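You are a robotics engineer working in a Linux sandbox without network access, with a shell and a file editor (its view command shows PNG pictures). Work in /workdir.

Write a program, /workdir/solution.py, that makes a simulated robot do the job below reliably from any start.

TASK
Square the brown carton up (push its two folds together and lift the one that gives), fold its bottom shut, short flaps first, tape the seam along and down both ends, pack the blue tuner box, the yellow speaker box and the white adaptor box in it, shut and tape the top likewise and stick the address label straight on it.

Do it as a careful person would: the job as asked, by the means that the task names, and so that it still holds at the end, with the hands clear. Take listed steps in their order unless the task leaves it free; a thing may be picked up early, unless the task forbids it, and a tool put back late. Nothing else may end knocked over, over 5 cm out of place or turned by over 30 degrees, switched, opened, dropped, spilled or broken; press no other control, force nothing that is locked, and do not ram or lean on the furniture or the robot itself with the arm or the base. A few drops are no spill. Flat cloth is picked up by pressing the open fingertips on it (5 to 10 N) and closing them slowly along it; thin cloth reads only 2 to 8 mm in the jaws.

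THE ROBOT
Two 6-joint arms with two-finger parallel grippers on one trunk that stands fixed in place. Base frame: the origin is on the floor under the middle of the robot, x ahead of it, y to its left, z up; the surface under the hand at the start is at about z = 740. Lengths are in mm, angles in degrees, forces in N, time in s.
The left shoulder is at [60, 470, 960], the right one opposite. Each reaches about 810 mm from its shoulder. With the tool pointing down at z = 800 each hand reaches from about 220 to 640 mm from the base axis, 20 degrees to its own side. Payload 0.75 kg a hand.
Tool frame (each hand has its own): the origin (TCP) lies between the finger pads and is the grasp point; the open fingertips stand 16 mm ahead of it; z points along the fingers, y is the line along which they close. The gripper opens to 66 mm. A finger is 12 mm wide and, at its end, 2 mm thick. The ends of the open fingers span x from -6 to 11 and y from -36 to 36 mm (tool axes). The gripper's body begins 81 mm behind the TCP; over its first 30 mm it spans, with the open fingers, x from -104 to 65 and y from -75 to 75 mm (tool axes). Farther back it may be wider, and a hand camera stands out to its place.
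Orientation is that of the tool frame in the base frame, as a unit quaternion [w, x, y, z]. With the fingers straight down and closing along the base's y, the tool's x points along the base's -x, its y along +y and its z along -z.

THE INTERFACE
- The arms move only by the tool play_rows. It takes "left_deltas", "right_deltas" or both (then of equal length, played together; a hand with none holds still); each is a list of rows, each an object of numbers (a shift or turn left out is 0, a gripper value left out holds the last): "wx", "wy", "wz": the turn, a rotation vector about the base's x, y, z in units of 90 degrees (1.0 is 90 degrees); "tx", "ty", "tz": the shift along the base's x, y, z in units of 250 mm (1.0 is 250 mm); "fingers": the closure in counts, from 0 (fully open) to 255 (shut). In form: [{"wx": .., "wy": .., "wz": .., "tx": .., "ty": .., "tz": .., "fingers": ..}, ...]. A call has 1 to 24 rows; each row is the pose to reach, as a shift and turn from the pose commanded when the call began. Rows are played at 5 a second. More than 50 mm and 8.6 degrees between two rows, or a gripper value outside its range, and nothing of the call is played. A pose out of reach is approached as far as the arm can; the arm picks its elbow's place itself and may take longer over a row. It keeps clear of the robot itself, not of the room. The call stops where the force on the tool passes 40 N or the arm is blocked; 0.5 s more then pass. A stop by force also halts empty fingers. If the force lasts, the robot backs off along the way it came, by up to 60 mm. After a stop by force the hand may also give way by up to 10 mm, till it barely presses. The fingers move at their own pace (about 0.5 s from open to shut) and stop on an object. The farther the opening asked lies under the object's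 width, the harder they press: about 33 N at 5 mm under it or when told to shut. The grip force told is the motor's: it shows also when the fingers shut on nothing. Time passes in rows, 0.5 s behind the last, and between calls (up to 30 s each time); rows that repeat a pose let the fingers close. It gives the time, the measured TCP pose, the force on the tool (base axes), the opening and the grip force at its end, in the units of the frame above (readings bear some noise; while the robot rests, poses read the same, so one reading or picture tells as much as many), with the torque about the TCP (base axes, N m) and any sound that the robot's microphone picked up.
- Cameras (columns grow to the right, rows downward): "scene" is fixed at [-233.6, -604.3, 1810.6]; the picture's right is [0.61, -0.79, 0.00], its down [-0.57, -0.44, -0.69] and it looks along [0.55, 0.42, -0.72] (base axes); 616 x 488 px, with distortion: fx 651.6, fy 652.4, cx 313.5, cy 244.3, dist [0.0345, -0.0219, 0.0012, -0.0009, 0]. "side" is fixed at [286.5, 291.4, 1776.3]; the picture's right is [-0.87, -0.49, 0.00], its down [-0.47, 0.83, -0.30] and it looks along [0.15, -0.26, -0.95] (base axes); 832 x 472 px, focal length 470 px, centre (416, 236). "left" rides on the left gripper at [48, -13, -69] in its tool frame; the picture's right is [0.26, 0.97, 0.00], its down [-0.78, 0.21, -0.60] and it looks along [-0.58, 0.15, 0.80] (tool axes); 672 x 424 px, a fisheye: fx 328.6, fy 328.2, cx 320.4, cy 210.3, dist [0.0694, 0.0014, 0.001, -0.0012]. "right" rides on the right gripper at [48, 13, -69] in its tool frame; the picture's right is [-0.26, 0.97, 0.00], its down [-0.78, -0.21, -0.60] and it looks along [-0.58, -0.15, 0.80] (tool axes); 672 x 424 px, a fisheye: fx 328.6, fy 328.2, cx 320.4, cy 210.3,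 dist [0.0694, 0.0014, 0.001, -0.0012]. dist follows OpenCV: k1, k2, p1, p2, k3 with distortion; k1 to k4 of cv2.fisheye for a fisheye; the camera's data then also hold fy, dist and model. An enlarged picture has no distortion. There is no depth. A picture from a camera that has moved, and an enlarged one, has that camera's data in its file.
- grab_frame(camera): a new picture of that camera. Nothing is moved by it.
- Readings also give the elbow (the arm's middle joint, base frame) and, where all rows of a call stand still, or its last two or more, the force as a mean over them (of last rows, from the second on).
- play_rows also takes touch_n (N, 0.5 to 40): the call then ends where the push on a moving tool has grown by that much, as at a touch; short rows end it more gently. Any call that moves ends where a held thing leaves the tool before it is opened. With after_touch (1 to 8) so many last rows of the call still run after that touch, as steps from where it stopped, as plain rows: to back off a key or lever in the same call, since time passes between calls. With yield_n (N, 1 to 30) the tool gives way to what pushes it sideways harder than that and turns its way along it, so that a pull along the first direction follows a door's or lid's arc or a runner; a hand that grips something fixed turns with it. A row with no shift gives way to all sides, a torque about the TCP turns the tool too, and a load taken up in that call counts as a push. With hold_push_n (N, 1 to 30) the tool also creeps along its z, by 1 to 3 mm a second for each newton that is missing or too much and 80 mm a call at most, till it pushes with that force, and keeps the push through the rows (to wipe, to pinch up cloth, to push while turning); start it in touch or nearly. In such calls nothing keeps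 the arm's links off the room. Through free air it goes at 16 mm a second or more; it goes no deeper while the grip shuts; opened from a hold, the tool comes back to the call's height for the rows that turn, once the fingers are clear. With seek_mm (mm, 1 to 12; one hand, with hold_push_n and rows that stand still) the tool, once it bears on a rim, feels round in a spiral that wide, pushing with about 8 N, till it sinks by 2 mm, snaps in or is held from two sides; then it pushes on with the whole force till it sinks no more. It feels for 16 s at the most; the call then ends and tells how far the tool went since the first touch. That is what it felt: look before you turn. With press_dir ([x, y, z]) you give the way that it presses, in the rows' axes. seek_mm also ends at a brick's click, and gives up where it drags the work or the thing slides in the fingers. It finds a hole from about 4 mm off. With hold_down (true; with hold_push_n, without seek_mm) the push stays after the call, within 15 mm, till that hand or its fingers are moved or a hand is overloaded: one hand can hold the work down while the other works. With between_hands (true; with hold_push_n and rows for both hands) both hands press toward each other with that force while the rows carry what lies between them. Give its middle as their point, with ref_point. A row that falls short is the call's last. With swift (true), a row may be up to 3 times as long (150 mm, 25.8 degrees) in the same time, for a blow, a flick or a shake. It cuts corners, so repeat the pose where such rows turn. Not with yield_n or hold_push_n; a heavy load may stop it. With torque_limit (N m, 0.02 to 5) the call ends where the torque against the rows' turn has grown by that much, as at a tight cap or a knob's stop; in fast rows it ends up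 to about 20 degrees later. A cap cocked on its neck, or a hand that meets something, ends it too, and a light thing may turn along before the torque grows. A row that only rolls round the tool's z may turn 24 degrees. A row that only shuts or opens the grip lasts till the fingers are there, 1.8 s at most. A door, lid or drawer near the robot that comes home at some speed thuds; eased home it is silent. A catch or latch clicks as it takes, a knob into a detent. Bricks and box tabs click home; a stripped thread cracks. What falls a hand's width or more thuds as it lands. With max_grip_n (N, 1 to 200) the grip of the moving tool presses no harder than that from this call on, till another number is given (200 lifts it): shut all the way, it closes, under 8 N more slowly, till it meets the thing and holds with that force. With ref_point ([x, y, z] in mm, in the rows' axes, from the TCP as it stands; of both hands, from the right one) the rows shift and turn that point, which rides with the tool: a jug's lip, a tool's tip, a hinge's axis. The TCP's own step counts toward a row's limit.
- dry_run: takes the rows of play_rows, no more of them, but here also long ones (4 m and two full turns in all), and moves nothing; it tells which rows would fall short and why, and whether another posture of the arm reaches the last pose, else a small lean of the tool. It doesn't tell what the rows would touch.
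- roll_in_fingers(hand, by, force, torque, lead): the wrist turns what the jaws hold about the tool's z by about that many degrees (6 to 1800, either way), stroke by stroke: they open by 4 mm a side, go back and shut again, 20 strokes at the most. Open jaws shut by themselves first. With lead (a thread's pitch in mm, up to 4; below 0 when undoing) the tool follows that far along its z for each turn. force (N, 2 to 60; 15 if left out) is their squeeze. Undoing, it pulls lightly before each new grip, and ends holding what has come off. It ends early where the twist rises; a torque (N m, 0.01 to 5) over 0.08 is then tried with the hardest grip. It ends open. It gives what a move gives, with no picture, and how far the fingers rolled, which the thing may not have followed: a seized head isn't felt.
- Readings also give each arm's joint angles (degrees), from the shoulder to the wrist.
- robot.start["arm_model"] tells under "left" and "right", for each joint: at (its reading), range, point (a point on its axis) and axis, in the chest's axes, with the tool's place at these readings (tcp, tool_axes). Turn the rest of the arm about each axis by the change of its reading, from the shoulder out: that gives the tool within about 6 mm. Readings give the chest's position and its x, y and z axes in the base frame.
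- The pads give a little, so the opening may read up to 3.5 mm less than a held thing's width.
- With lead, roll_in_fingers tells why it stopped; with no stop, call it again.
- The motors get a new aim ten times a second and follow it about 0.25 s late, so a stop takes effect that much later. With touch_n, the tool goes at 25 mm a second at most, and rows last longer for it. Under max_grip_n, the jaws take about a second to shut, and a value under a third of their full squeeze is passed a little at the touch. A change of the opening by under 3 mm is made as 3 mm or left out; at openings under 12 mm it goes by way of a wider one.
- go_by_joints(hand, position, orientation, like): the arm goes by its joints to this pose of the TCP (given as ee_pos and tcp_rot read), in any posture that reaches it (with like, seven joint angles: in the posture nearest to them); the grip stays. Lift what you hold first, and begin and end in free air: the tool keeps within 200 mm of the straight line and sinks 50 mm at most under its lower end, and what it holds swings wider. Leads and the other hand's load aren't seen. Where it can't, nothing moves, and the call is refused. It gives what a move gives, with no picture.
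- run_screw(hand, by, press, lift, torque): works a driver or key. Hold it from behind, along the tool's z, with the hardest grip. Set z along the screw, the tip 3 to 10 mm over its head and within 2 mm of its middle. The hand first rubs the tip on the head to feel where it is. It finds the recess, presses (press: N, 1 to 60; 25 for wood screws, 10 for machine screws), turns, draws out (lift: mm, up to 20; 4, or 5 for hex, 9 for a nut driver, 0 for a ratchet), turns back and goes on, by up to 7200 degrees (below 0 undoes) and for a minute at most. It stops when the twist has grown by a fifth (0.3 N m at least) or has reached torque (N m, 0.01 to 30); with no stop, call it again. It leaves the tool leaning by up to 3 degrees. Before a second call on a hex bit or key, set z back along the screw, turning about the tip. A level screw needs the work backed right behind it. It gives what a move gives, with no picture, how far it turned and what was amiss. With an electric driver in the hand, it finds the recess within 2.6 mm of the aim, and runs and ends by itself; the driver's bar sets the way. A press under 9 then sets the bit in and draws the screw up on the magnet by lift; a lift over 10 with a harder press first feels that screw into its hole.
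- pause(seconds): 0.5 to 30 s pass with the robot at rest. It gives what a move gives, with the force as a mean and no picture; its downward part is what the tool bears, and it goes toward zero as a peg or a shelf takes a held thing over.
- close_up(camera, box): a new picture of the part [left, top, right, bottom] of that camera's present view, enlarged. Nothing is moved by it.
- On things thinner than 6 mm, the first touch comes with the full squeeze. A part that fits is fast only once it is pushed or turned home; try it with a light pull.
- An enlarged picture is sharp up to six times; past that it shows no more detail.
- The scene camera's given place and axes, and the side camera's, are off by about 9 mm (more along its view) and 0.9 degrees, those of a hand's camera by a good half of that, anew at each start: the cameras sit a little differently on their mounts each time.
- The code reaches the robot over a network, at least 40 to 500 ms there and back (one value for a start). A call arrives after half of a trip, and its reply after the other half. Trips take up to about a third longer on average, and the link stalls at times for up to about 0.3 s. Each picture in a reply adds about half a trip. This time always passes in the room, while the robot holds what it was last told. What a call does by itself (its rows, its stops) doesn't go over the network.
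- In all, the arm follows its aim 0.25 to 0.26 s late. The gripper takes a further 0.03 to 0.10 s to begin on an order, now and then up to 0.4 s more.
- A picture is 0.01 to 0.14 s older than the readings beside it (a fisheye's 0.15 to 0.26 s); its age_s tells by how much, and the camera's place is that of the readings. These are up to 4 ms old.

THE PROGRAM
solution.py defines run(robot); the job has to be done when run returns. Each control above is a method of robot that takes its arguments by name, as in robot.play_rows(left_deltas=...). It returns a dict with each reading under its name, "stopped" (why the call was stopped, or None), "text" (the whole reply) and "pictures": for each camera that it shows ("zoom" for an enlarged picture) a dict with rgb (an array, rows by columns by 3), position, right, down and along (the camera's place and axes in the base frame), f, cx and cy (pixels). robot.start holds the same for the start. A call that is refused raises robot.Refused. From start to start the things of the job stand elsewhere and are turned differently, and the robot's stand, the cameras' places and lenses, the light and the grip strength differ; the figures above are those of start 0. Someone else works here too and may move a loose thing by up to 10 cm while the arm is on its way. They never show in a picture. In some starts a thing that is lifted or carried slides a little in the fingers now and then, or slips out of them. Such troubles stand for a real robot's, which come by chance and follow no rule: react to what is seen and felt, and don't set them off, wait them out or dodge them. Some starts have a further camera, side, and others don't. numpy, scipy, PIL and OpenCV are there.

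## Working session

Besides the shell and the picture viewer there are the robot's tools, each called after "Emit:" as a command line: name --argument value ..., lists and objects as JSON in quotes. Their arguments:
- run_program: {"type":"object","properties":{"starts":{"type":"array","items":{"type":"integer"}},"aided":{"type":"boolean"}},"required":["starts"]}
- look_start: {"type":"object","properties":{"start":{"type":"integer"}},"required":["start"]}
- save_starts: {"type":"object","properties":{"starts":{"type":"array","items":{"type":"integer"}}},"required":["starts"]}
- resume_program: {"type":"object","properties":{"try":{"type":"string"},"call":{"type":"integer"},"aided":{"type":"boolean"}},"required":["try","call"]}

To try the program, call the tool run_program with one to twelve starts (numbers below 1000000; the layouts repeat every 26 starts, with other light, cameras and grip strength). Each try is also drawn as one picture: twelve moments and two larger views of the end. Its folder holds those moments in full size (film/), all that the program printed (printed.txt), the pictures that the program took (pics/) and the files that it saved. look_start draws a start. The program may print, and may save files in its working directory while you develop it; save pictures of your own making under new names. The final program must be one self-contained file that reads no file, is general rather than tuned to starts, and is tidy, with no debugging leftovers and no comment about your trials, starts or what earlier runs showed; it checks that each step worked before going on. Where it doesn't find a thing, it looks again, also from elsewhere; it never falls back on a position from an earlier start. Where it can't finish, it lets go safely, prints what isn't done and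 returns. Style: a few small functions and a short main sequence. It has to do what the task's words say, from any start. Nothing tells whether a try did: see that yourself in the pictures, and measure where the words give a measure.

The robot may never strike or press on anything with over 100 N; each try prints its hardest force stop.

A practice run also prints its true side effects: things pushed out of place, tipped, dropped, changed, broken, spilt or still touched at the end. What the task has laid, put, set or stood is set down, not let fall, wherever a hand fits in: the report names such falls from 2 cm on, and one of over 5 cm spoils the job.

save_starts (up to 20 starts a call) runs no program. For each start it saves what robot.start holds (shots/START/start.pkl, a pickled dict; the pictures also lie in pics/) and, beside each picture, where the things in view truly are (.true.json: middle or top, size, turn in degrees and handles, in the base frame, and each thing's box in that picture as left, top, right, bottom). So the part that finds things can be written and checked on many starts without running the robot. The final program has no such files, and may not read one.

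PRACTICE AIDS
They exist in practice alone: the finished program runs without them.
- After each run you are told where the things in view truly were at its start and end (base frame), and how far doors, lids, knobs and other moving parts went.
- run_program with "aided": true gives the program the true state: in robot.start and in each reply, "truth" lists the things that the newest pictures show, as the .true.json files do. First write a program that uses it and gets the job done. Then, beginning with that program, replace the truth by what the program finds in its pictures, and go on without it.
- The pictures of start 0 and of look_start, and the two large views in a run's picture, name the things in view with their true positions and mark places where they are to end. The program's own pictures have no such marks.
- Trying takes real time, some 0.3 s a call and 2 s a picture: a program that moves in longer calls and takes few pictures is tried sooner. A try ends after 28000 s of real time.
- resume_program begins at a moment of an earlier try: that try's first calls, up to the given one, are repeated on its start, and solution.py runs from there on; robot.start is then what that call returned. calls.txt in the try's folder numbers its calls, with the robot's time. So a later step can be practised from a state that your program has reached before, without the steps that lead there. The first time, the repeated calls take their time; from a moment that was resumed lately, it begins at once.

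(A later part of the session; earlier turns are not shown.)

```bash
cd /workdir && cat p/g_flaps.py p/h_tape.py p/i_pack.py
```

```text
from f_carton import *


# ---------------------------------------------------------------- moving the square carton

def carry(bot, goal, lift):
    """Takes the carton by its upright front flap and sets it down at the goal."""
    start, right = bot.carton.frame, bot.right
    grasp = hand(put(panel(FRONT), [FLAP - 27, 0, 0]), 90, 25, 180)
    way = [up(blend(start, goal, share), lift) @ grasp for share in np.linspace(0, 1, 4)]
    bot.travel(right, up(start @ grasp, 55), start @ grasp, *way, gap=46)
    bot.move(right.to(start @ grasp), mm=12)
    bot.grip([right], 0)
    held = right.gap > 1
    if held:
        bot.move(right.to(*way), mm=12, deg=4)
        bot.move(right.to(goal @ grasp), mm=4, rest=1)
    bot.grip([right], 46)
    bot.move(right.to(up(right.goal(), 42)), mm=15)
    see_carton(bot, goal if held else start)


def bring(bot, x, y, yaw, lift):
    goal = resting(bot, level(x, y, 0, yaw))
    for _ in range(3):
        far, angle = apart(bot.carton.frame, goal)
        if far < 18 and angle < 6:
            return
        carry(bot, goal, lift)
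    check(apart(bot.carton.frame, goal)[0] < 30, 'the carton does not come along')


def bring_to_tape(bot, lift):
    bring(bot, 400, in_lane(bot, -30, 85), 57, lift)


def turn_back(bot):
    """Slides the taped carton, between both hands, till its seam runs across the table again."""
    start, goal = bot.carton.frame, resting(bot, level(410, in_lane(bot, -30, 10), 0))
    left, right = bot.arms

    def ends(frame, off=0.0):
        turned = np.clip(sin(yaw_of(frame)) / 0.73, 0, 1)
        return frame @ hand([0, 129 + off, 0], -90, 28), frame @ hand([0, -128 - off, 0], 90 - 42 * turned, 54 - 9 * turned, -40 * turned)
    way = [ends(blend(start, goal, share)) for share in (0.25, 0.5, 0.75, 1)]
    for arm, gap, *poses in zip(bot.arms, (OPEN, 0), ends(start, 30), *way):
        bot.travel(arm, up(poses[0], 60), *poses, gap=gap)
    bot.move(*(arm.to(T) for arm, T in zip(bot.arms, ends(start, 20))), mm=20, free=True)
    bot.move(*(arm.to(T, push=-6 * arm.side * start[:3, 1]) for arm, T in zip(bot.arms, ends(start))), mm=6)
    bot.move(*(arm.to(*poses, push=-6 * arm.side * Y) for arm, *poses in zip(bot.arms, *way)), mm=12, deg=4, rest=1)
    bot.move(*(arm.to(T, up(T, 90), push=NONE) for arm, T in zip(bot.arms, ends(goal, 22))), mm=12)
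    see_carton(bot, goal)
    check(abs(yaw_of(bot.carton.frame)) < 20, 'the carton is not turned back')


def quarter_turn(bot, spot, lean, roll, x):
    """Pinches the carton's ends at `spot` and rolls it a quarter turn toward the robot: the left hand turns it, the right is its pivot."""
    start, (left, right) = bot.carton.frame, bot.arms
    seam, pivot = start[:3, 1], put(start, [spot[0], 0, spot[1]])

    def rolled(angle, height, there=1):
        turn = about(pivot, twist(np.r_[NONE, -angle * seam]))
        return resting(bot, shift(*there * ([x, bot.lane[1, 3] - 12] - pivot[:2])) @ turn @ start, height)

    def ends(frame, off=0.0):
        return (frame @ hand([spot[0], 124 + off + 6 * abs(sin(lean)), spot[1]], -90, 90 + lean, roll),
                hand(put(frame, [spot[0], -125 - off, spot[1]]), yaw_of(start) + 90, 78))
    goal = rolled(90, 0)
    way = [ends(frame) for frame in [rolled(0, 14, 0)] + [rolled(angle, 14) for angle in (0, 22, 45, 60, 75, 90)]]
    for arm, gap, *poses in zip(bot.arms, (OPEN, 0), ends(start, 18), *way):
        bot.travel(arm, up(poses[0], 70), *poses, gap=gap, bend=-arm.side)
    bot.move(*(arm.to(T) for arm, T in zip(bot.arms, ends(start, 16))), mm=15, free=True)
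    bot.move(*(arm.to(T, push=-14 * arm.side * seam) for arm, T in zip(bot.arms, ends(start))), mm=3, rest=1)
    bot.move(*(arm.to(*poses) for arm, *poses in zip(bot.arms, *way)), mm=6, deg=4)
    bot.move(*(arm.to(T) for arm, T in zip(bot.arms, ends(goal))), mm=4, rest=1)
    bot.move(*(arm.to(T, push=NONE) for arm, T in zip(bot.arms, ends(goal, 15))), mm=5)
    bot.move(*(arm.to(up(T, 70)) for arm, T in zip(bot.arms, ends(goal, 18))), mm=20)
    see_carton(bot, goal, give=(1, 1, 1, 1, 1, 3))


def lay_down(bot):
    quarter_turn(bot, (35, -5), 0, 0, 410)


def set_upright(bot):
    quarter_turn(bot, (30, -26), 12, 180, 375)
    carton = bot.carton
    carton.frame, carton.angles = carton.frame @ ry(180), np.array([90, 0, 0, 0, 0, 90.0])


# ---------------------------------------------------------------- folding the flaps

POKE_GAPS = 0, 44, 0, 44


def poke(frame, side, angle, radius=65, off=2.0, along=0.0):
    """The fingers on the outside of an upper flap that stands at this angle. A short flap is pushed
    with the edge of one pad, as its friction keeps the open tube from folding flat again."""
    spot = put(panel(side, 90, angle), [radius, 0, -off]) + along * Y
    if side % 2:
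        way = side - 2
        return frame @ hand(spot, 90 * way, np.interp(angle, (90, 125), (38, 25)), 90 * way) @ shift(y=way * POKE_GAPS[side] / 2)
    return frame @ hand(spot, 40 if side == FRONT else 230, 40, 180)


def pokes(frame, side, angles, along=0.0):
    return [poke(frame, side, angle, np.interp(angle, (45, 90), (66, 60)), along=along) for angle in angles]


def reach_flap(bot, arm, side, along=0.0):
    frame = bot.carton.frame
    bot.travel(arm, poke(frame, side, 0, 125, 28, along), *pokes(frame, side, (0, 45, 100), along), gap=POKE_GAPS[side])
    bot.move(arm.to(poke(frame, side, 0, 66, 22, along)), free=True)


def fold_pair(bot, sides, furthest):
    """Folds two facing flaps in at once, so that the pushes cancel, and lets them spring back."""
    frame = bot.carton.frame
    for arm, side in zip(bot.arms, sides):
        reach_flap(bot, arm, side)
    bot.move(*(arm.to(*pokes(frame, side, np.minimum((0, 20, 45, 70, 100, 125), most))) for arm, side, most in zip(bot.arms, sides, furthest)), mm=9)
    bot.move(*(arm.to(*pokes(frame, side, np.minimum((100, 70, 45), most)), poke(frame, side, 25, 120))
               for arm, side, most in zip(bot.arms, sides, furthest)), mm=14)


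def crease(bot, arms):
    """Pinches each arm's short flap flat against its wall; after that it stays down by itself."""
    def astride(arm, depth):
        return bot.carton.frame @ hand(put(panel(2 - arm.side), [-depth, 0, 0]) + 6 * X, 0, 12)
    for arm in arms:
        bot.travel(arm, astride(arm, -105), astride(arm, 30), gap=OPEN)
    bot.move(*(arm.to(astride(arm, -45)) for arm in arms), free=True)
    bot.move(*(arm.to(astride(arm, 30)) for arm in arms), mm=10)
    for gap in (27, 10, OPEN):
        bot.grip(arms, gap)
    bot.move(*(arm.to(astride(arm, -105)) for arm in arms), mm=15)


def fold_bottom_short_flaps(bot):
    fold_pair(bot, (LEFT, RIGHT), (125, 125))
    see_carton(bot, upper=(0, 66, 0, 66), give=(1, 3, 8, 3, 8, 0))
    crease(bot, bot.arms)
    see_carton(bot, upper=(0, 100, 0, 100), give=(1, 3, 8, 3, 8, 0))


def fold_top_short_flaps(bot):
    """The boxes lie under the left flap, so only the right one can be pinched."""
    fold_pair(bot, (LEFT, RIGHT), (98, 125))
    see_carton(bot, upper=(0, 50, 0, 66), give=(1, 3, 8, 3, 8, 0))
    crease(bot, [bot.right])
    see_carton(bot, upper=(0, 50, 0, 95), give=(1, 3, 8, 3, 8, 0))


def holding(frame, height, along=72):
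    """The open left fingers, one on each long flap."""
    return frame @ hand([0, along, TOP + height], -90, 43)


def hold_shut(bot):
    frame, left = bot.carton.frame, bot.left
    bot.travel(left, holding(frame, 100), holding(frame, 0), gap=OPEN)
    bot.move(left.to(holding(frame, 0)), mm=8)
    bot.move(left.to(left.q, push=-12 * Z), rest=2)
    check(left.at()[2, 3] - left.goal()[2, 3] < 18, 'the long flaps do not go down')
    bot.carton.angles[1:5] = 88


def fold_bottom_long_flaps(bot):
    bring_to_tape(bot, 12)
    fold_pair(bot, (BACK, FRONT), (100, 100))
    see_carton(bot, upper=(48, 95, 48, 95), give=(1, 10, 1, 10, 1, 0))
    check(bot.carton.angles[[1, 3]].min() > 30, 'the long flaps are not folded')


def fold_top_long_flaps(bot):
    """The left hand keeps its short flap down till the right one has folded the front flap over it."""
    bring_to_tape(bot, 4)
    frame, (left, right) = bot.carton.frame, bot.arms

    def press(angle, radius):
        return frame @ hand(put(panel(LEFT, 90, angle), [radius, 0, -2]) + 30 * X, 180, 10, 180)
    bot.travel(left, up(press(30, 65), 70), press(30, 65), press(99, 58), gap=0)
    reach_flap(bot, right, FRONT, -40)
    bot.move(left.to(press(30, 65)), mm=20, free=True)
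    bot.move(left.to(press(55, 62), press(80, 60), press(99, 58)), mm=8)
    bot.move(left.to(left.q, push=-10 * Z), rest=2)
    bot.move(right.to(*pokes(frame, FRONT, (0, 20, 45, 70, 90), -40)), mm=8)
    bot.move(right.to(right.q, push=-10 * Z), rest=2)
    bot.move(left.to(press(88, 58), up(press(88, 58), 90), push=NONE), mm=15)
    bot.carton.angles[1:5] = 88, 90, 0, 90
    reach_flap(bot, left, BACK, 30)
    bot.move(left.to(*pokes(frame, BACK, (0, 20, 45, 70, 100), 30)), mm=8)
    bot.move(left.to(*pokes(frame, BACK, (70, 45), 30), poke(frame, BACK, 25, 120, along=30)), mm=12)
    bot.carton.angles[1 + BACK] = 48
    hold_shut(bot)
    bot.move(right.to(poke(frame, FRONT, 70, along=-40), poke(frame, FRONT, 45, 110, along=-40), push=NONE), mm=12)
from g_flaps import *


# ---------------------------------------------------------------- taping

ROLLER = shift(139, -52, 0)
HEAD_DOWN = pose(NONE, np.column_stack([-Z, -Y, -X]))
GUN_MASS = 0.37
SKEWS = 0, -5, 5, -9, 9


def take_gun(bot):
    """Takes the gun from above by its handle, near the roll. It then hangs head down, and tipping the hand back levels it in the fingers."""
    right, gun = bot.right, bot.gun
    bot.find(gun, [right], offsets=CLOSE, enough=0.35)
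    pick = easiest((gun.frame @ hand([-50, -17, -21], skew, 0, 180) for skew in SKEWS), lambda T: right.ease([up(T, 300), T]), 2)
    bot.travel(right, up(pick, 90), pick, gap=52)
    bot.move(right.to(up(pick, 45)), mm=20, free=True)
    bot.move(right.to(pick), mm=10, rest=1)
    bot.grip([right], 0, max_grip_n=200)
    check(20 < right.gap < 36, 'the gun is not in the fingers')
    right.take(gun, inv(hand([-50, -17, -21], 0, 0, 180)), GUN_MASS)
    bot.move(right.to(up(pick, 30)), mm=8)
    bot.move(right.to(up(pick, 300)), mm=14)
    bot.move(right.to(poised(75)), deg=5, free=True)
    bot.bend_over(right, deg=4)
    bot.move(right.to(poised(-55)), deg=4)
    bot.move(right.to(poised(-20)), deg=4, free=True)
    see_gun_in_hand(bot)


def see_gun_in_hand(bot):
    bot.look(bot.right)


def rolling(bot, along, height, slope, wrung=0.0):
    """The hand's pose that puts the roller here over the seam, the handle at this slope, and wrings it against the grip."""
    frame = bot.carton.frame
    T = frame @ shift(0, along, TOP + height) @ rx(slope - 90) @ HEAD_DOWN @ inv(bot.right.grasp @ ROLLER)
    return moved(T, np.r_[NONE, wrung * frame[:3, 0]])


def roll(bot, *stations, push=None, **options):
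    force = None if push is None else push[0] * bot.carton.frame[:3, 1] + push[1] * Z
    bot.move(bot.right.to(*(rolling(bot, *station) for station in stations), push=force), **options)


def tape_first_end(bot):
    """Up the end wall and over its edge."""
    bot.travel(bot.right, *(rolling(bot, *s) for s in ((-175, 80, 90), (-155, -40, 94), (0, 16, 90), (137, 4, 40), (135, -44, 40, -14))), bend=-1, deg=4)
    see_gun_in_hand(bot)
    bot.right.tip = (bot.right.grasp @ ROLLER)[:3, 3]
    roll(bot, (-165, -26, 94), (-150, -38, 94), mm=10, deg=4, free=True)
    roll(bot, (-138, -38, 94, 3), push=(4, 0), mm=6)
    roll(bot, (-138, -38, 94, 15), push=(5.5, 0), deg=3, rest=1)
    roll(bot, (-138, 2, 94, 20), push=(6, 2), mm=6)
    roll(bot, (-138, 2, 92, 2), push=(1.5, 2), deg=4)
    roll(bot, (-135, 15, 90), (-126, 25, 90), push=(2, 2), mm=4)
    roll(bot, (-119, 21, 90), (-114, 16, 90), push=(2, -3), mm=4)
    roll(bot, (-95, 16, 90), push=(2, -9), mm=5)


def pinning(frame, height):
    """The shut left fingers on the back flap, out of the gun's way."""
    return frame @ hand([64, 20, TOP + height], 204, 55)


def tape_top(bot):
    """Along the seam; halfway the tape holds the flaps, and the left hand moves aside to hold the carton."""
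    frame, left = bot.carton.frame, bot.left
    roll(bot, (-10, 16, 90), mm=10)
    bot.move(left.to(holding(frame, 15), holding(frame, 45, 110), push=NONE), mm=12)
    bot.travel(left, pinning(frame, 40), pinning(frame, 0), gap=0)
    bot.move(left.to(pinning(frame, 0), push=-14 * Z), mm=8)
    roll(bot, (90, 16, 90), (115, 16, 86), mm=8)


def tape_last_end(bot):
    """Over the edge, down the end wall, and the blade tipped into the tape."""
    roll(bot, (126, 17, 82), (139, 13, 76), push=(2, 0), mm=4)
    roll(bot, (140, 9, 55), (137, 4, 40), push=(0, 0), mm=6, deg=4)
    roll(bot, (135, 6, 38, -11), push=(-5.5, 0), deg=2)
    roll(bot, (135, -24, 38, -17), push=(-6, 0), mm=6)
    roll(bot, (134, -26, 48, -14), (136, -28, 58, -12), mm=6, deg=2)
    roll(bot, (140, -30, 52), push=(0, 0), deg=3)
    roll(bot, (162, -30, 50), mm=8)


def lay_gun(bot):
    """Back on its place: head first, and then the handle down in an arc about the head."""
    right, gun = bot.right, bot.gun
    right.tip = TIP * Z
    bot.move(right.to(up(right.goal(), 85)), mm=12)
    bot.move(right.to(moved(right.goal(), np.r_[0, 0, 100, -30 * bot.carton.frame[:3, 1]])), mm=20, deg=4)
    bot.move(right.to(poised(-20)), mm=25, free=True)
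    bot.travel(right, poised(75), deg=5)
    see_gun_in_hand(bot)
    spots = [put(about([153, -17, -29], ry(angle)), [-50, -17, -4]) - TIP * Z for angle in (48, 40, 30, 20, 10, 0)]
    arc = easiest(([gun.frame @ hand(spot, skew, 0, 180) for spot in spots] for skew in SKEWS), lambda arc: right.ease([up(arc[0], 120), *arc]), 2)
    bot.travel(right, up(arc[0], 120), *arc, mm=25)
    bot.move(right.to(up(arc[0], 30)), mm=15, free=True)
    bot.move(right.to(*arc), mm=8)
    bot.grip([right], 52)
    right.take(None)
    bot.move(right.to(up(arc[-1], 100)), mm=20)


def tape(bot):
    if not bot.left.push.any():
        hold_shut(bot)
    take_gun(bot)
    bot.heard = []
    tape_first_end(bot)
    tape_top(bot)
    tape_last_end(bot)
    bot.move(bot.left.to(pinning(bot.carton.frame, 40), push=NONE), mm=10)
    bot.travel(bot.left, PARK, gap=OPEN)
    lay_gun(bot)
    see_carton(bot, upper=88)
from h_tape import *


# ---------------------------------------------------------------- packing

FLOOR = -HALF + 1.5 * CARD
BERTHS = (55, 3, 12), (61, 43, 13), (-8, -2, 0)


def pack_box(bot, box, berth):
    """Lays a box crosswise in the carton. A berth is its place along the seam, its height over the floor and its tilt."""
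    left, frame, (along, height, tilt) = bot.left, bot.carton.frame, berth
    bot.find(box, [left], offsets=CLOSE, enough=0.45)
    length, width, thickness = np.ptp(box.blocks()[0], axis=0)
    grasp = hand([28, 0, thickness / 2 - 18], 0, 25)
    over = frame @ shift(0, 25, FLOOR + 195) @ grasp
    mouth = frame @ shift(0, along - tilt / 2, FLOOR + 125) @ rx(tilt) @ grasp
    rest = frame @ shift(0, along, FLOOR + height + (thickness + width * sin(tilt)) / 2) @ rx(tilt) @ grasp
    picks = sorted((box.frame @ rz(turn) @ grasp for turn in (0, 180)), key=lambda T: apart(T, over)[1])
    pick = easiest((T @ rx(skew) for skew in (0, 6, -6, 12, -12, 18, -18, 24, -24) for T in picks), lambda T: left.ease([up(T, 65), T]))
    bot.travel(left, up(pick, 65), pick, gap=OPEN)
    bot.move(left.to(up(pick, 35)), free=True)
    bot.move(left.to(pick), mm=8)
    bot.grip([left], 0, max_grip_n=15)
    bot.grip([left], 0)
    check(abs(left.gap - width) < 6, 'the %s is not in the fingers' % box.name)
    left.take(box, inv(grasp), 0.15)
    bot.move(left.to(up(pick, 65)), mm=10)
    bot.travel(left, over, mouth, rest, mm=25)
    bot.move(left.to(mouth), mm=12, free=True)
    bot.move(left.to(rest), mm=8)
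    bot.grip([left], width + 8)
    left.take(None)
    del bot.things[box.name]
    bot.move(left.to(mouth, over), mm=14)


def pack(bot):
    see_carton(bot)
    bring(bot, 395, max(-15, in_lane(bot, -10, 60)), 0, 8)
    for box, berth in zip(bot.boxes, BERTHS):
        pack_box(bot, box, berth)
    see_carton(bot)


# ---------------------------------------------------------------- labelling

def by_edge(frame, x, z, pitch):
    """The right fingers, one above the other, at the label's near end."""
    return frame @ shift(x, 0, z) @ ry(pitch) @ hand(NONE, -30, 90, 90)


def stick_label(bot):
    left, right, label = bot.left, bot.right, bot.label
    spot = bot.carton.frame @ level(-45, 0, TOP, 90)

    def dab(x, z):
        return spot @ hand([x, 0, z], 180, 43)
    bot.find(label, [right], offsets=CLOSE)
    bot.travel(right, by_edge(label.frame, -90, 40, 38), by_edge(label.frame, -80, 0, 38), by_edge(label.frame, -41, 0, 38), gap=27)
    bot.move(right.to(by_edge(label.frame, -70, 0, 38)), mm=12, free=True)
    bot.move(right.to(by_edge(label.frame, -41, 0, 38)), mm=6)
    bot.grip([right], 0)
    bot.move(right.to(by_edge(label.frame, -46, 20, 38), by_edge(label.frame, -51, 55, 38), by_edge(label.frame, -90, 110, 30)), mm=8)
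    bot.travel(left, dab(110, 110), dab(40, 0), dab(-40, 0), gap=40)
    bot.travel(right, by_edge(spot, -15, 130, 25), by_edge(spot, -33, 10, 40))
    bot.move(right.to(by_edge(spot, -15, 70, 25)), mm=15, free=True)
    bot.move(right.to(by_edge(spot, -23, 45, 27), by_edge(spot, -30, 25, 32), by_edge(spot, -33, 10, 40)), mm=5)
    bot.move(left.to(dab(35, 25)), free=True)
    bot.move(left.to(dab(35, 0), push=-8 * Z), mm=5, rest=1)
    bot.grip([right], 12)
    bot.move(right.to(by_edge(spot, -62, 12, 40), by_edge(spot, -90, 25, 40)), mm=5)
    bot.move(right.to(by_edge(spot, -130, 110, 40)), free=True)
    for last, x in ((35, 0), (0, -38)):
        bot.move(left.to(dab(last, 14), dab(x, 14), push=NONE), mm=10)
        bot.move(left.to(dab(x, 0), push=-8 * Z), mm=5, rest=1)
    bot.move(left.to(dab(-38, 30), dab(20, 100), push=NONE), mm=12)
    see_carton(bot)


# ---------------------------------------------------------------- the job

STEPS = (survey, pop, stand_up, square, fold_bottom_short_flaps, fold_bottom_long_flaps, tape, turn_back, lay_down, set_upright,
         pack, fold_top_short_flaps, fold_top_long_flaps, tape, stick_label)


def run(robot):
    bot = Bot(robot)
    for step in STEPS:
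        step(bot)
```

```bash
cd /workdir && cat t/hook.py t/fake.py t/build.py t/load.py t/log.sh
```

```text
# ================================================================ development hook
import glob, os, pickle, traceback, time
np.set_printoptions(precision=1, suppress=True, linewidth=250)
FIRST, LAST, GUN_TRUTH, PEEK, SAVE = 0, 99, True, True, True
G = globals()


def say(*a):
    with open('log.txt', 'a') as f:
        print(*a, file=f)


def ints(v):
    return '[' + ' '.join('%d' % round(x) for x in v) + ']'


def where():
    names = [f.name for f in traceback.extract_stack() if f.filename == where.__code__.co_filename and f.lineno < where.__code__.co_firstlineno - 20]
    return '/'.join([n for n in names if n not in ('move', 'call', 'run', '<genexpr>', '<listcomp>', 'attempt', 'find', 'look_at')][-2:])


class Spy:
    def __init__(self, robot):
        self.robot, self.Refused, self.start, self.calls, self.truth, self.time = robot, robot.Refused, robot.start, 0, {}, 0

    def __getattr__(self, name):
        def f(**kw):
            self.calls += 1
            r = getattr(self.robot, name)(**kw)
            self.time = r.get('time', self.time)
            if r.get('pictures'):
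                self.truth.update({t['name']: t for t in r.get('truth', [])})
            else:
                self.truth, self.reply = {}, r
            return r
        return f


call0 = Bot.call
def call(bot, control, arms, **kw):
    n, goals, note = len(bot.heard), [(a.goal(), a.push) for a in arms], ''
    try:
        call0(bot, control, arms, **kw)
    except Trouble as e:
        note = 'STOP ' + str(e)[:190]
        raise
    finally:
        for a, (T, push) in zip(arms, goals):
            e = between(T, a.at())
            say('  #%d t%.0f %s %s%s tip%s e%s%s gap%.1f q%s%s %s %s' % (bot.robot.calls, bot.robot.time, where(), a.name[0], '' if control == 'play_rows' else ' ' + control,
                ints(put(a.at(), TIP * Z)), ints(e[:3]), ints(e[3:]), a.gap, ints(a.reading + a.offset), ' P' + ints(push) if np.any(push) else '', ','.join(h for h in bot.heard[n:] if h), note))
Bot.call = call


def carton_truth(bot):
    t, c = bot.robot.truth, bot.carton
    P = np.array([v['centre'] for n, v in t.items() if n.startswith('brown carton') and 'centre' in v and ('wall' in n or n == 'brown carton')] +
                 [v['pivot'] for n, v in t.items() if 'flap' in n])
    s = ' wall %s' % ([round(v['now'] if 'back' not in n else 180 - v['now']) for n, v in t.items() if 'wall' in n][:1])
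    for e in ('bottom', 'top'):
        s += ' ' + e[0] + ':' + ' '.join('%.0f' % t[k]['now'] if k in t else '-' for n in ('front', 'left', 'back', 'right') for k in ['brown carton %s %s flap' % (n, e)])
    if len(P) < 4:
        return s
    M = put(c.frame, [panel(i, c.angles[0])[:3, 3] * [1, 1, z] for i in range(4) for z in (1, 0, -1)])
    near = M[norm(P[:, None] - M, axis=2).argmin(1)]
    R = Rotation.align_vectors(P - P.mean(0), near - near.mean(0))[0]
    d = R.apply(c.place() - near.mean(0)) + P.mean(0) - c.place()
    return 'true-est %s rot %s res %.0f' % (ints(d), np.degrees(R.as_rotvec()), np.abs(R.apply(near - near.mean(0)) + P.mean(0) - P).max()) + s


def thing_truth(bot, thing):
    if thing.name == 'carton':
        return carton_truth(bot)
    for n, v in bot.robot.truth.items():
        if thing.name in n and 'feeder' not in n and 'centre' in v:
            return 'true-est %s yaw %.1f tilt %s' % (ints(v['centre'] - thing.place()), wrap(v['yaw'] + 90 * (thing.name == 'label') - yaw_of(thing.frame), 180), v['tilt'])
    return ''


def slim(view):
    return dict(arm=view.arm.name, lens=view.lens, frame=view.frame, rgb=view.rgb.round().astype(np.uint8), clear=view.clear > 0.5, cast=view.arm.cast, reading=view.reading)


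class Keeper(pickle.Pickler):
    def persistent_id(self, o):
        if isinstance(o, Spy):
            return 'robot'
        if callable(o) and G.get(getattr(o, '__name__', '')) is o and getattr(o, '__module__', '') == Spy.__module__:
            return o.__name__


def keep(name, what):
    with open(name, 'wb') as f:
        Keeper(f).dump(what)


def fetch(name, robot=None):
    u = type('U', (pickle.Unpickler,), {'persistent_load': lambda s, n: robot if n == 'robot' else G[n]})
    return u(open(name, 'rb')).load()


locate0 = locate
def locate(thing, views, span, turns, cell, *a, **k):
    r = locate0(thing, views, span, turns, cell, *a, **k)
    SHARES.append('%.2f' % r[2])
    LOCATED[:] = views
    return r
SHARES, LOCATED = [], []

find0 = Bot.find
def find(bot, thing, arms, *a, **k):
    before, t = copy.deepcopy(thing), time.process_time()
    SHARES.clear()
    try:
        return find0(bot, thing, arms, *a, **k)
    finally:
        e = between(before.frame, thing.frame)
        say('FIND #%d %s %s at %s yaw %.1f moved %s%s %s found %s cpu %.1f | %s' % (bot.robot.calls, where(), thing.name, ints(thing.place()), yaw_of(thing.frame), ints(e[:3]), ints(e[3:]),
            ints(thing.angles), ' '.join(SHARES), time.process_time() - t, thing_truth(bot, thing)))
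        if SAVE and len(LOCATED) < 5:
            keep('find_%03d.pkl' % bot.robot.calls, dict(before=before, after=thing, views=[slim(v) for v in LOCATED], options=k, truth=bot.robot.truth, where=where()))
Bot.find = find


def gun_truth(bot):
    g = bot.robot.truth.get('red tape gun')
    if not g:
        return None
    I = inv(bot.right.at())
    c, k = put(I, g['centre']), put(I, g['handles'][0])
    turn = lambda x: rz(x[1]) @ ry(-x[0]) @ rx(180)
    x = least_squares(lambda x: put(turn(x), unit([93.5, 17, 0])) - unit(c - k), [0, 0]).x
    T = pose(c) @ turn(x)
    say('GUN #%d %s tcp in gun %s droop %.1f twist %.1f roller %s (est %s)' % (bot.robot.calls, where(), inv(T)[:3, 3], *x, (T @ ROLLER)[:3, 3], (bot.right.grasp @ ROLLER)[:3, 3]))
    return T


see_gun0 = see_gun_in_hand
def see_gun_in_hand(bot, *a, **k):
    before = bot.right.grasp
    see_gun0(bot, *a, **k)
    view = bot.look(bot.right)
    T = gun_truth(bot)
    if SAVE:
        keep('gun_%03d.pkl' % bot.robot.calls, dict(view=slim(view), before=before, true=T, mount=bot.right.mount, gap=bot.right.gap, where=where()))
    if GUN_TRUTH and T is not None:
        bot.right.grasp = T


def peek(bot, p=None, mm=280):
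    for cam in ('scene',):
        c = bot.cams[cam]
        v = np.array([c['right'], c['down'], c['along']]) @ ((bot.carton.place() if p is None else p) - c['position'])
        u, r = v[:2] / v[2] * c['f'] + [c['cx'], c['cy']], mm * c['f'] / v[2]
        h, w = c['shape'][:2]
        box = np.clip([u[0] - r, u[1] - .75 * r, u[0] + r, u[1] + .75 * r], 0, [w, h, w, h]).round().astype(int).tolist()
        try:
            rgb = bot.robot.close_up(camera=cam, box=box)['pictures']['zoom']['rgb']
            cv2.imwrite('peek_%03d.jpg' % bot.robot.calls, rgb[..., ::-1])
        except bot.robot.Refused:
            pass
    say('PEEK #%d %s %s' % (bot.robot.calls, where(), carton_truth(bot)))


def resumed(robot):
    s = robot.start
    if s['time'] < 1:
        return Bot(robot), 0
    mine = np.r_[s['time'] / 5, s['left_joint angles'], s['right_joint angles']]
    known = [(np.abs(mine - np.array(l.split()[2:], float)).sum(), -os.path.getmtime(f), os.path.dirname(f), l.split()[0]) for f in glob.glob('/workdir/runs/*/steps.txt') for l in open(f)]
    off, _, folder, i = min(known)
    bot, robot.calls = fetch('%s/step_%s.pkl' % (folder, i), robot)
    say('RESUMED', folder, i, 'off %.2f' % off)
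    return bot, int(i)


def run(robot):
    robot = Spy(robot)
    bot, first = resumed(robot)
    if not first:
        bot.cams = {n: dict({k: np.array(v) for k, v in p.items() if k != 'rgb'}, shape=p['rgb'].shape) for n, p in robot.start['pictures'].items()}
    for i, step in list(enumerate(STEPS))[first:LAST + 1]:
        say('== %d %s from call %d t %.0f' % (i, step.__name__, robot.calls, robot.time))
        try:
            G.get('attempt', lambda bot, step: step(bot))(bot, step)
        except Exception as e:
            say('FAILED', i, step.__name__, repr(e)[:200], '/'.join('%s:%d' % (f.name, f.lineno) for f in traceback.extract_tb(e.__traceback__)[1:]))
            print('failed in', step.__name__, repr(e)[:100])
            if hasattr(bot, 'carton'):
                peek(bot)
            return
        if PEEK:
            peek(bot)
        r = robot.pause(seconds=0.5)
        keep('step_%d.pkl' % (i + 1), (bot, robot.calls))
        with open('steps.txt', 'a') as f:
            print(i + 1, robot.calls, r['time'] / 5, *r['left_joint angles'], *r['right_joint angles'], file=f)
    say('DONE t %.0f' % robot.time)
"""Offline reach and clearance check on the 26 layouts: rows are followed exactly, finds give what is expected. fake.py [-v] [layouts]"""
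import sys, pickle, os, traceback, time, glob, importlib
os.environ['OMP_NUM_THREADS']='1'
sys.path.insert(0,'/workdir/p')
names=[os.path.basename(f)[:-3] for f in sorted(glob.glob('/workdir/p/[a-z]_*.py'))]
MODS=[importlib.import_module(n) for n in names]
globals().update({k:v for k,v in vars(MODS[-1]).items() if not k.startswith('__')})
from multiprocessing import Pool
np.set_printoptions(precision=0,suppress=True,linewidth=200)
def patch(name,f):
    for m in MODS:
        if hasattr(m,name): setattr(m,name,f)
    globals()[name]=f
LAY=pickle.load(open('/workdir/dev/layouts.pkl','rb')); START=pickle.load(open('/workdir/shots/7/start.pkl','rb'))
VERBOSE='-v' in sys.argv
class Fake:
    class Refused(Exception): pass
    start=START
def check0(ok,c):
    if not ok and ('reach' in c or 'free way' in c): raise Trouble(c)
patch('check',check0); patch('reconcile',lambda *a:None)
def where():
    return '/'.join(f.name for f in traceback.extract_stack() if '/p/' in f.filename and f.name not in ('move','call','run','<genexpr>','<listcomp>','attempt'))
def fake_call(bot,control,arms,**kw):
    bot.calls+=1; bot.time+=0.9+0.2*len(kw.get(arms[0].name+'_deltas',[0]*8))
    for a in arms:
        a.reading=a.q-a.offset
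        rows=kw.get(a.name+'_deltas',[{}])
        if 'fingers' in rows[-1]: a.gap=max(1.5,OPEN*(1-rows[-1]['fingers']/255))
        if a.holds: a.gap=30
    for a in arms:
        path=np.array(a.__dict__.pop('lastpath',[a.q])); balls=np.array([a.balls(q) for q in path]); P=balls[...,:3].reshape(-1,3); R=balls[...,3].ravel()
        out={}
        for n,t in bot.things.items():
            if t is not a.holds and n!='carton': out[n]=(distance(P,t.solid())-R).min()
        big=np.tile(np.arange(balls.shape[1])>=6,len(path))
        if 'carton' in bot.things: out['carton']=(distance(P[big],bot.carton.solid())-R[big]).min()
        out['table']=(P[big,2]-R[big]).min()-740; out['body']=(distance(P,ROOM[1:])-R).min()
        o=bot.other(a).balls(bot.other(a).q); out['arm']=(norm(balls[-1,:,None,:3]-o[:,:3],axis=2)-o[:,3]-balls[-1,:,3:]).min()
        out['card']=(distance(P,np.array([block([720,0,850],[120,1200,220])]))-R).min()
        mom=max(abs(sum(a.torques(q)[:2])[1]) for q in path); q5=np.abs(path[:,4]).min()
        w=where(); bot.notes.append((w,a.name,out,mom,q5))
        if VERBOSE: print('#%d t%.0f %s n%d %s q %s mom %.1f q5 %.0f'%(bot.calls,bot.time,w,len(path),a.name[0],a.q,mom,q5),{k:round(v) for k,v in out.items() if v<10})
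Bot.call=fake_call
rows0=Arm.rows
def rows(a,path,pushes,gap):
    a.lastpath=path; return rows0(a,path,pushes,gap)
Arm.rows=rows
Arm.check_command=lambda a:None
def look(bot,arm): bot.time+=0.5; return None
Bot.look=look
def true_frame(bot,thing):
    L=bot.layout; lab=L['address label']; F=level(*lab['centre'],lab['yaw']+90)
    if thing.name=='label': return F
    if thing.name=='tape gun':
        g=L.get('red tape gun'); return level(*g['centre'],g['yaw']) if g else F@shift(-81,-127,-46)
    if thing.name=='order board':
        g=L.get('order board')
        if g: return level(*g['centre'][:2],748,g['yaw'])
        g=L['yellow speaker box']; return level(*g['centre'][:2],748,g['yaw'])
    g=L[thing.name]; return level(*g['centre'],g['yaw'])
def find(bot,thing,arms,views=None,offsets=VANTAGES,**k):
    if views is None: bot.look_at(arms,thing.place(),offsets[0])
    if thing.name!='carton' and thing.name not in bot.things: thing.frame=true_frame(bot,thing)
    bot.things[thing.name]=thing
    return [None]
Bot.find=find
def survey0(bot):
    c=bot.layout.get('brown carton',{'centre':[450,0,742],'yaw':-90})
    bot.carton=Thing('carton',[BROWN],carton_shape,level(*c['centre'][:2],TABLE+7,c['yaw']+90)@shift(0,-85,0)@LYING,[2,0,0,0,0,0])
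    for q in SURVEY: bot.move(*(arm.to(q) for arm in bot.arms), free=True)
    bot.things['carton']=bot.carton; take_stock(bot,[])
pf=press_folds
def press0(bot,F,force):
    return pf(bot,F,force) or True
patch('press_folds',press0)
posture0=Arm.follow
def posture(a,poses,bend=1):
    q=posture0(a,poses,bend)
    if q is None and 'vantage' not in where(): a.failed=poses,bend
    return q
Arm.follow=posture
def why(bot):
    out=''
    for a in bot.arms:
        if not hasattr(a,'failed'): continue
        poses,bend=a.failed; q=np.array([0,0,90,0,90*bend,0.]); out+='\n   '+a.name[0]
        for T in poses:
            n=a.ik(T,q); out+=' far%.0f'%norm(put(T,-HAND*Z)-a.shoulder) if n is None else ' '+str(n.round().astype(int)).replace('  ',' ').replace('  ',' ')
            q=q if n is None else n
    return out
def one(k):
    bot=Bot(Fake()); bot.layout=LAY[k]; bot.calls=0; bot.time=0; bot.notes=[]; msg=''; t0=time.time()
    for a in bot.arms: a.offset=np.random.RandomState(k+a.side+1).randn(6)*[.7,.7,.7,1.5,1.5,1.5]; a.give_in()
    for step in STEPS:
        [a.__dict__.pop('failed',0) for a in bot.arms]
        try: (survey0 if step is survey else step)(bot)
        except Trouble as e:
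            msg+=' FAIL %s: %s;'%('/'.join('%s:%d'%(f.name,f.lineno) for f in traceback.extract_tb(e.__traceback__) if '/p/' in f.filename),e)
            if '-w' in sys.argv: msg+=why(bot)
            break
    return k,'%2d lane %s w%.0f calls %d t %.0f cpu %.0f'%(k,bot.lane[1,3].round(),bot.lane_width,bot.calls,bot.time,time.time()-t0)+msg,bot.notes
if __name__=='__main__':
    ks=[int(a) for a in sys.argv[1:] if a.isdigit()] or range(26); worst={}
    for k,s,notes in (map if VERBOSE else Pool(2).imap)(one,ks):
        print(s)
        for w,h,out,mom,q5 in notes:
            for n,v in list(out.items())+[('moment',(11.3-mom)*10),('q5',q5-10)]:
                if v<0: worst.setdefault((w,h,n),{}); worst[w,h,n][k]=min(worst[w,h,n].get(k,0),v)
    if '-q' not in sys.argv:
        for key,d in worst.items(): k=min(d,key=d.get); print('%-60s %s %-20s worst %.0f (%d) in %d'%(key[0][-60:],key[1][0],key[2],d[k],k,len(d)))
#!/usr/bin/env python3
"""build.py [dev] [NAME=VALUE ...] -> /workdir/solution.py (with dev: plus t/hook.py and these settings)"""
import sys, glob, re
text=''
for f in sorted(glob.glob('/workdir/p/[a-z]_*.py')):
    text+=re.sub(r'^from [a-z]_\w+ import \*\n','',open(f).read(),flags=re.M)
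args=sys.argv[1:]
if args and args[0]=='dev':
    text+='\n\n'+open('/workdir/t/hook.py').read()+'\n'+'\n'.join(args[1:])+'\n'
open('/workdir/solution.py','w').write(text)
print(len(text.splitlines()),'lines')
"""Offline access to a pickled bot: from load import *; bot = state('057_start10', 2)"""
import sys, glob, os, pickle, importlib
os.environ['OMP_NUM_THREADS']='1'
sys.path.insert(0,'/workdir/p')
MODS=[importlib.import_module(os.path.basename(f)[:-3]) for f in sorted(glob.glob('/workdir/p/[a-z]_*.py'))]
globals().update({k:v for k,v in vars(MODS[-1]).items() if not k.startswith('__')})
np.set_printoptions(precision=1,suppress=True,linewidth=200)
class U(pickle.Unpickler):
    def persistent_load(s,n): return None if n=='robot' else globals()[n]
    def find_class(s,m,n):
        return globals()[n] if n in ('Bot','Arm','Thing','View') else super().find_class(m,n)
def fetch(p): return U(open('/workdir/runs/'+p,'rb')).load()
def state(run,i): return fetch('%s/step_%d.pkl'%(run,i))[0]
def trace(arm,poses,bend=1):
    q=np.array([0,0,90,0,90*bend,0.]); 
    for T in poses:
        for s in (np.linspace(0,1,9)[1:] if T is not poses[0] else [1]):
            n=arm.ik(blend(arm.fk(q),T,s) if s<1 else T,q); q=q if n is None else n
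        print('  far%.0f'%norm(put(T,-HAND*Z)-arm.shoulder) if n is None else '  '+str(q.round().astype(int)), put(T,TIP*Z))
#!/bin/bash
# log.sh RUN [pattern]: the key lines of each start's log
for d in /workdir/runs/$1*; do echo "=== $(basename $d)"; grep -E "${2:-FIND|FAILED|STOP|DONE|GUN|RETRY}" $d/log.txt | grep -v take_stock | sed -e 's/ cpu [0-9.]*//' -e 's/see_carton carton at/C/' | cut -c1-${3:-200}; done
```

```bash
cd /workdir && nproc && (time python3 t/fake.py 2>&1 | tail -70 | cut -c1-220)
```

```text
2
fold_bottom_long_flaps/fold_pair                             l carton               worst -22 (0) in 26
fold_bottom_long_flaps/fold_pair                             r carton               worst -22 (9) in 26
tape/take_gun                                                r tape gun             worst -6 (12) in 26
tape/take_gun/grip                                           r tape gun             worst -21 (3) in 26
tape/take_gun                                                r feeder               worst -14 (21) in 17
tape/take_gun                                                r table                worst -16 (21) in 26
tape/take_gun                                                r body                 worst -26 (0) in 26
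tape/take_gun/bend_over/travel                               r body                 worst -10 (0) in 26
tape/take_gun/bend_over                                      r q5                   worst -10 (16) in 26
tape/tape_first_end/roll                                     r carton               worst -41 (0) in 26
tape/tape_top/roll                                           r carton               worst -8 (8) in 26
tape/tape_last_end/roll                                      r carton               worst -34 (8) in 26
tape/lay_gun                                                 r carton               worst -3 (10) in 26
tape/lay_gun/travel/bend_over                                r q5                   worst -10 (13) in 26
tape/lay_gun/travel                                          r body                 worst -26 (0) in 26
tape/lay_gun                                                 r card                 worst -84 (11) in 25
tape/lay_gun                                                 r feeder               worst -14 (21) in 16
tape/lay_gun                                                 r table                worst -23 (1) in 26
tape/lay_gun/grip                                            r feeder               worst -14 (21) in 16
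tape/lay_gun/grip                                            r table                worst -23 (1) in 26
tape/lay_gun                                                 r tape gun             worst -7 (13) in 26
turn_back                                                    l carton               worst -12 (17) in 4
lay_down/quarter_turn/travel/bend_over                       l q5                   worst -10 (14) in 26
lay_down/quarter_turn/see_carton/look_at/travel/bend_over    l q5                   worst -10 (11) in 26
set_upright/quarter_turn/travel/bend_over                    l q5                   worst -10 (14) in 26
set_upright/quarter_turn/see_carton/look_at/travel/bend_over l q5                   worst -10 (11) in 26
pack/pack_box                                                l blue tuner box       worst -3 (8) in 22
pack/pack_box/grip                                           l blue tuner box       worst -20 (6) in 26
pack/pack_box                                                l order board          worst -9 (8) in 26
pack/pack_box                                                l carton               worst -10 (20) in 26
pack/pack_box/grip                                           l carton               worst -10 (20) in 26
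pack/pack_box                                                l white adaptor box    worst -7 (8) in 26
pack/pack_box/grip                                           l yellow speaker box   worst -20 (8) in 26
pack/pack_box                                                l table                worst -6 (20) in 26
pack/pack_box/grip                                           l white adaptor box    worst -20 (20) in 26
pack/pack_box                                                l moment               worst -2 (24) in 11
pack/pack_box/grip                                           l table                worst -6 (20) in 26
pack/pack_box/grip                                           l moment               worst -2 (24) in 9
fold_top_short_flaps/fold_pair                               l carton               worst -14 (1) in 26
fold_top_short_flaps/fold_pair                               r carton               worst -32 (8) in 26
fold_top_short_flaps/crease                                  r carton               worst -11 (1) in 26
fold_top_short_flaps/crease/grip                             r carton               worst -11 (1) in 26
fold_top_long_flaps                                          r carton               worst -21 (0) in 26
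fold_top_long_flaps                                          l carton               worst -22 (17) in 26
stick_label/grip                                             r label                worst -6 (10) in 26
stick_label                                                  r carton               worst -17 (9) in 26
stick_label/grip                                             r carton               worst -16 (9) in 26
pop/press_folds                                              l white adaptor box    worst -5 (9) in 8
pop/open_out                                                 l white adaptor box    worst -4 (9) in 6
stand_up                                                     l body                 worst -4 (8) in 13
stand_up/grip                                                l body                 worst -4 (8) in 13
turn_back                                                    r carton               worst -19 (19) in 10
pop/open_out                                                 l order board          worst -4 (2) in 10
pack/pack_box/travel                                         l card                 worst -77 (11) in 10
pack/pack_box                                                l card                 worst -78 (11) in 10
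pack/pack_box/grip                                           l card                 worst -73 (11) in 10
pop/open_out/arc                                             l white adaptor box    worst -1 (3) in 2
stand_up                                                     r carton               worst -1 (7) in 6
stand_up/grip                                                r carton               worst -1 (7) in 6
pack/pack_box/travel                                         l carton               worst -5 (17) in 5
tape/take_gun                                                r card                 worst -17 (5) in 2
tape/lay_gun/grip                                            r card                 worst -17 (5) in 2
pop/press_folds/travel                                       r label                worst -1 (6) in 1
set_upright/quarter_turn                                     l white adaptor box    worst -3 (9) in 1
tape/tape_first_end/roll                                     r moment               worst -4 (10) in 2
tape/tape_last_end/roll                                      r moment               worst -8 (10) in 2
tape/lay_gun                                                 r moment               worst -7 (10) in 2
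tape/tape_first_end/travel                                   r moment               worst -0 (10) in 1
lay_down/quarter_turn                                        r label                worst -5 (18) in 1
pop/drag_flat                                                r label                worst -5 (23) in 1
real	1m26.492s
user	2m50.775s
sys	0m0.348s
```

```bash
cd /workdir && python3 t/fake.py -q 2>&1 | grep -E "FAIL" | cut -c1-220; python3 t/build.py dev LAST=7
```

```text
 9 lane 58.0 w431 calls 394 t 1188 cpu 7 FAIL stick_label:64/move:63/paths:57/lines:54: a pose is out of reach;
1653 lines
```

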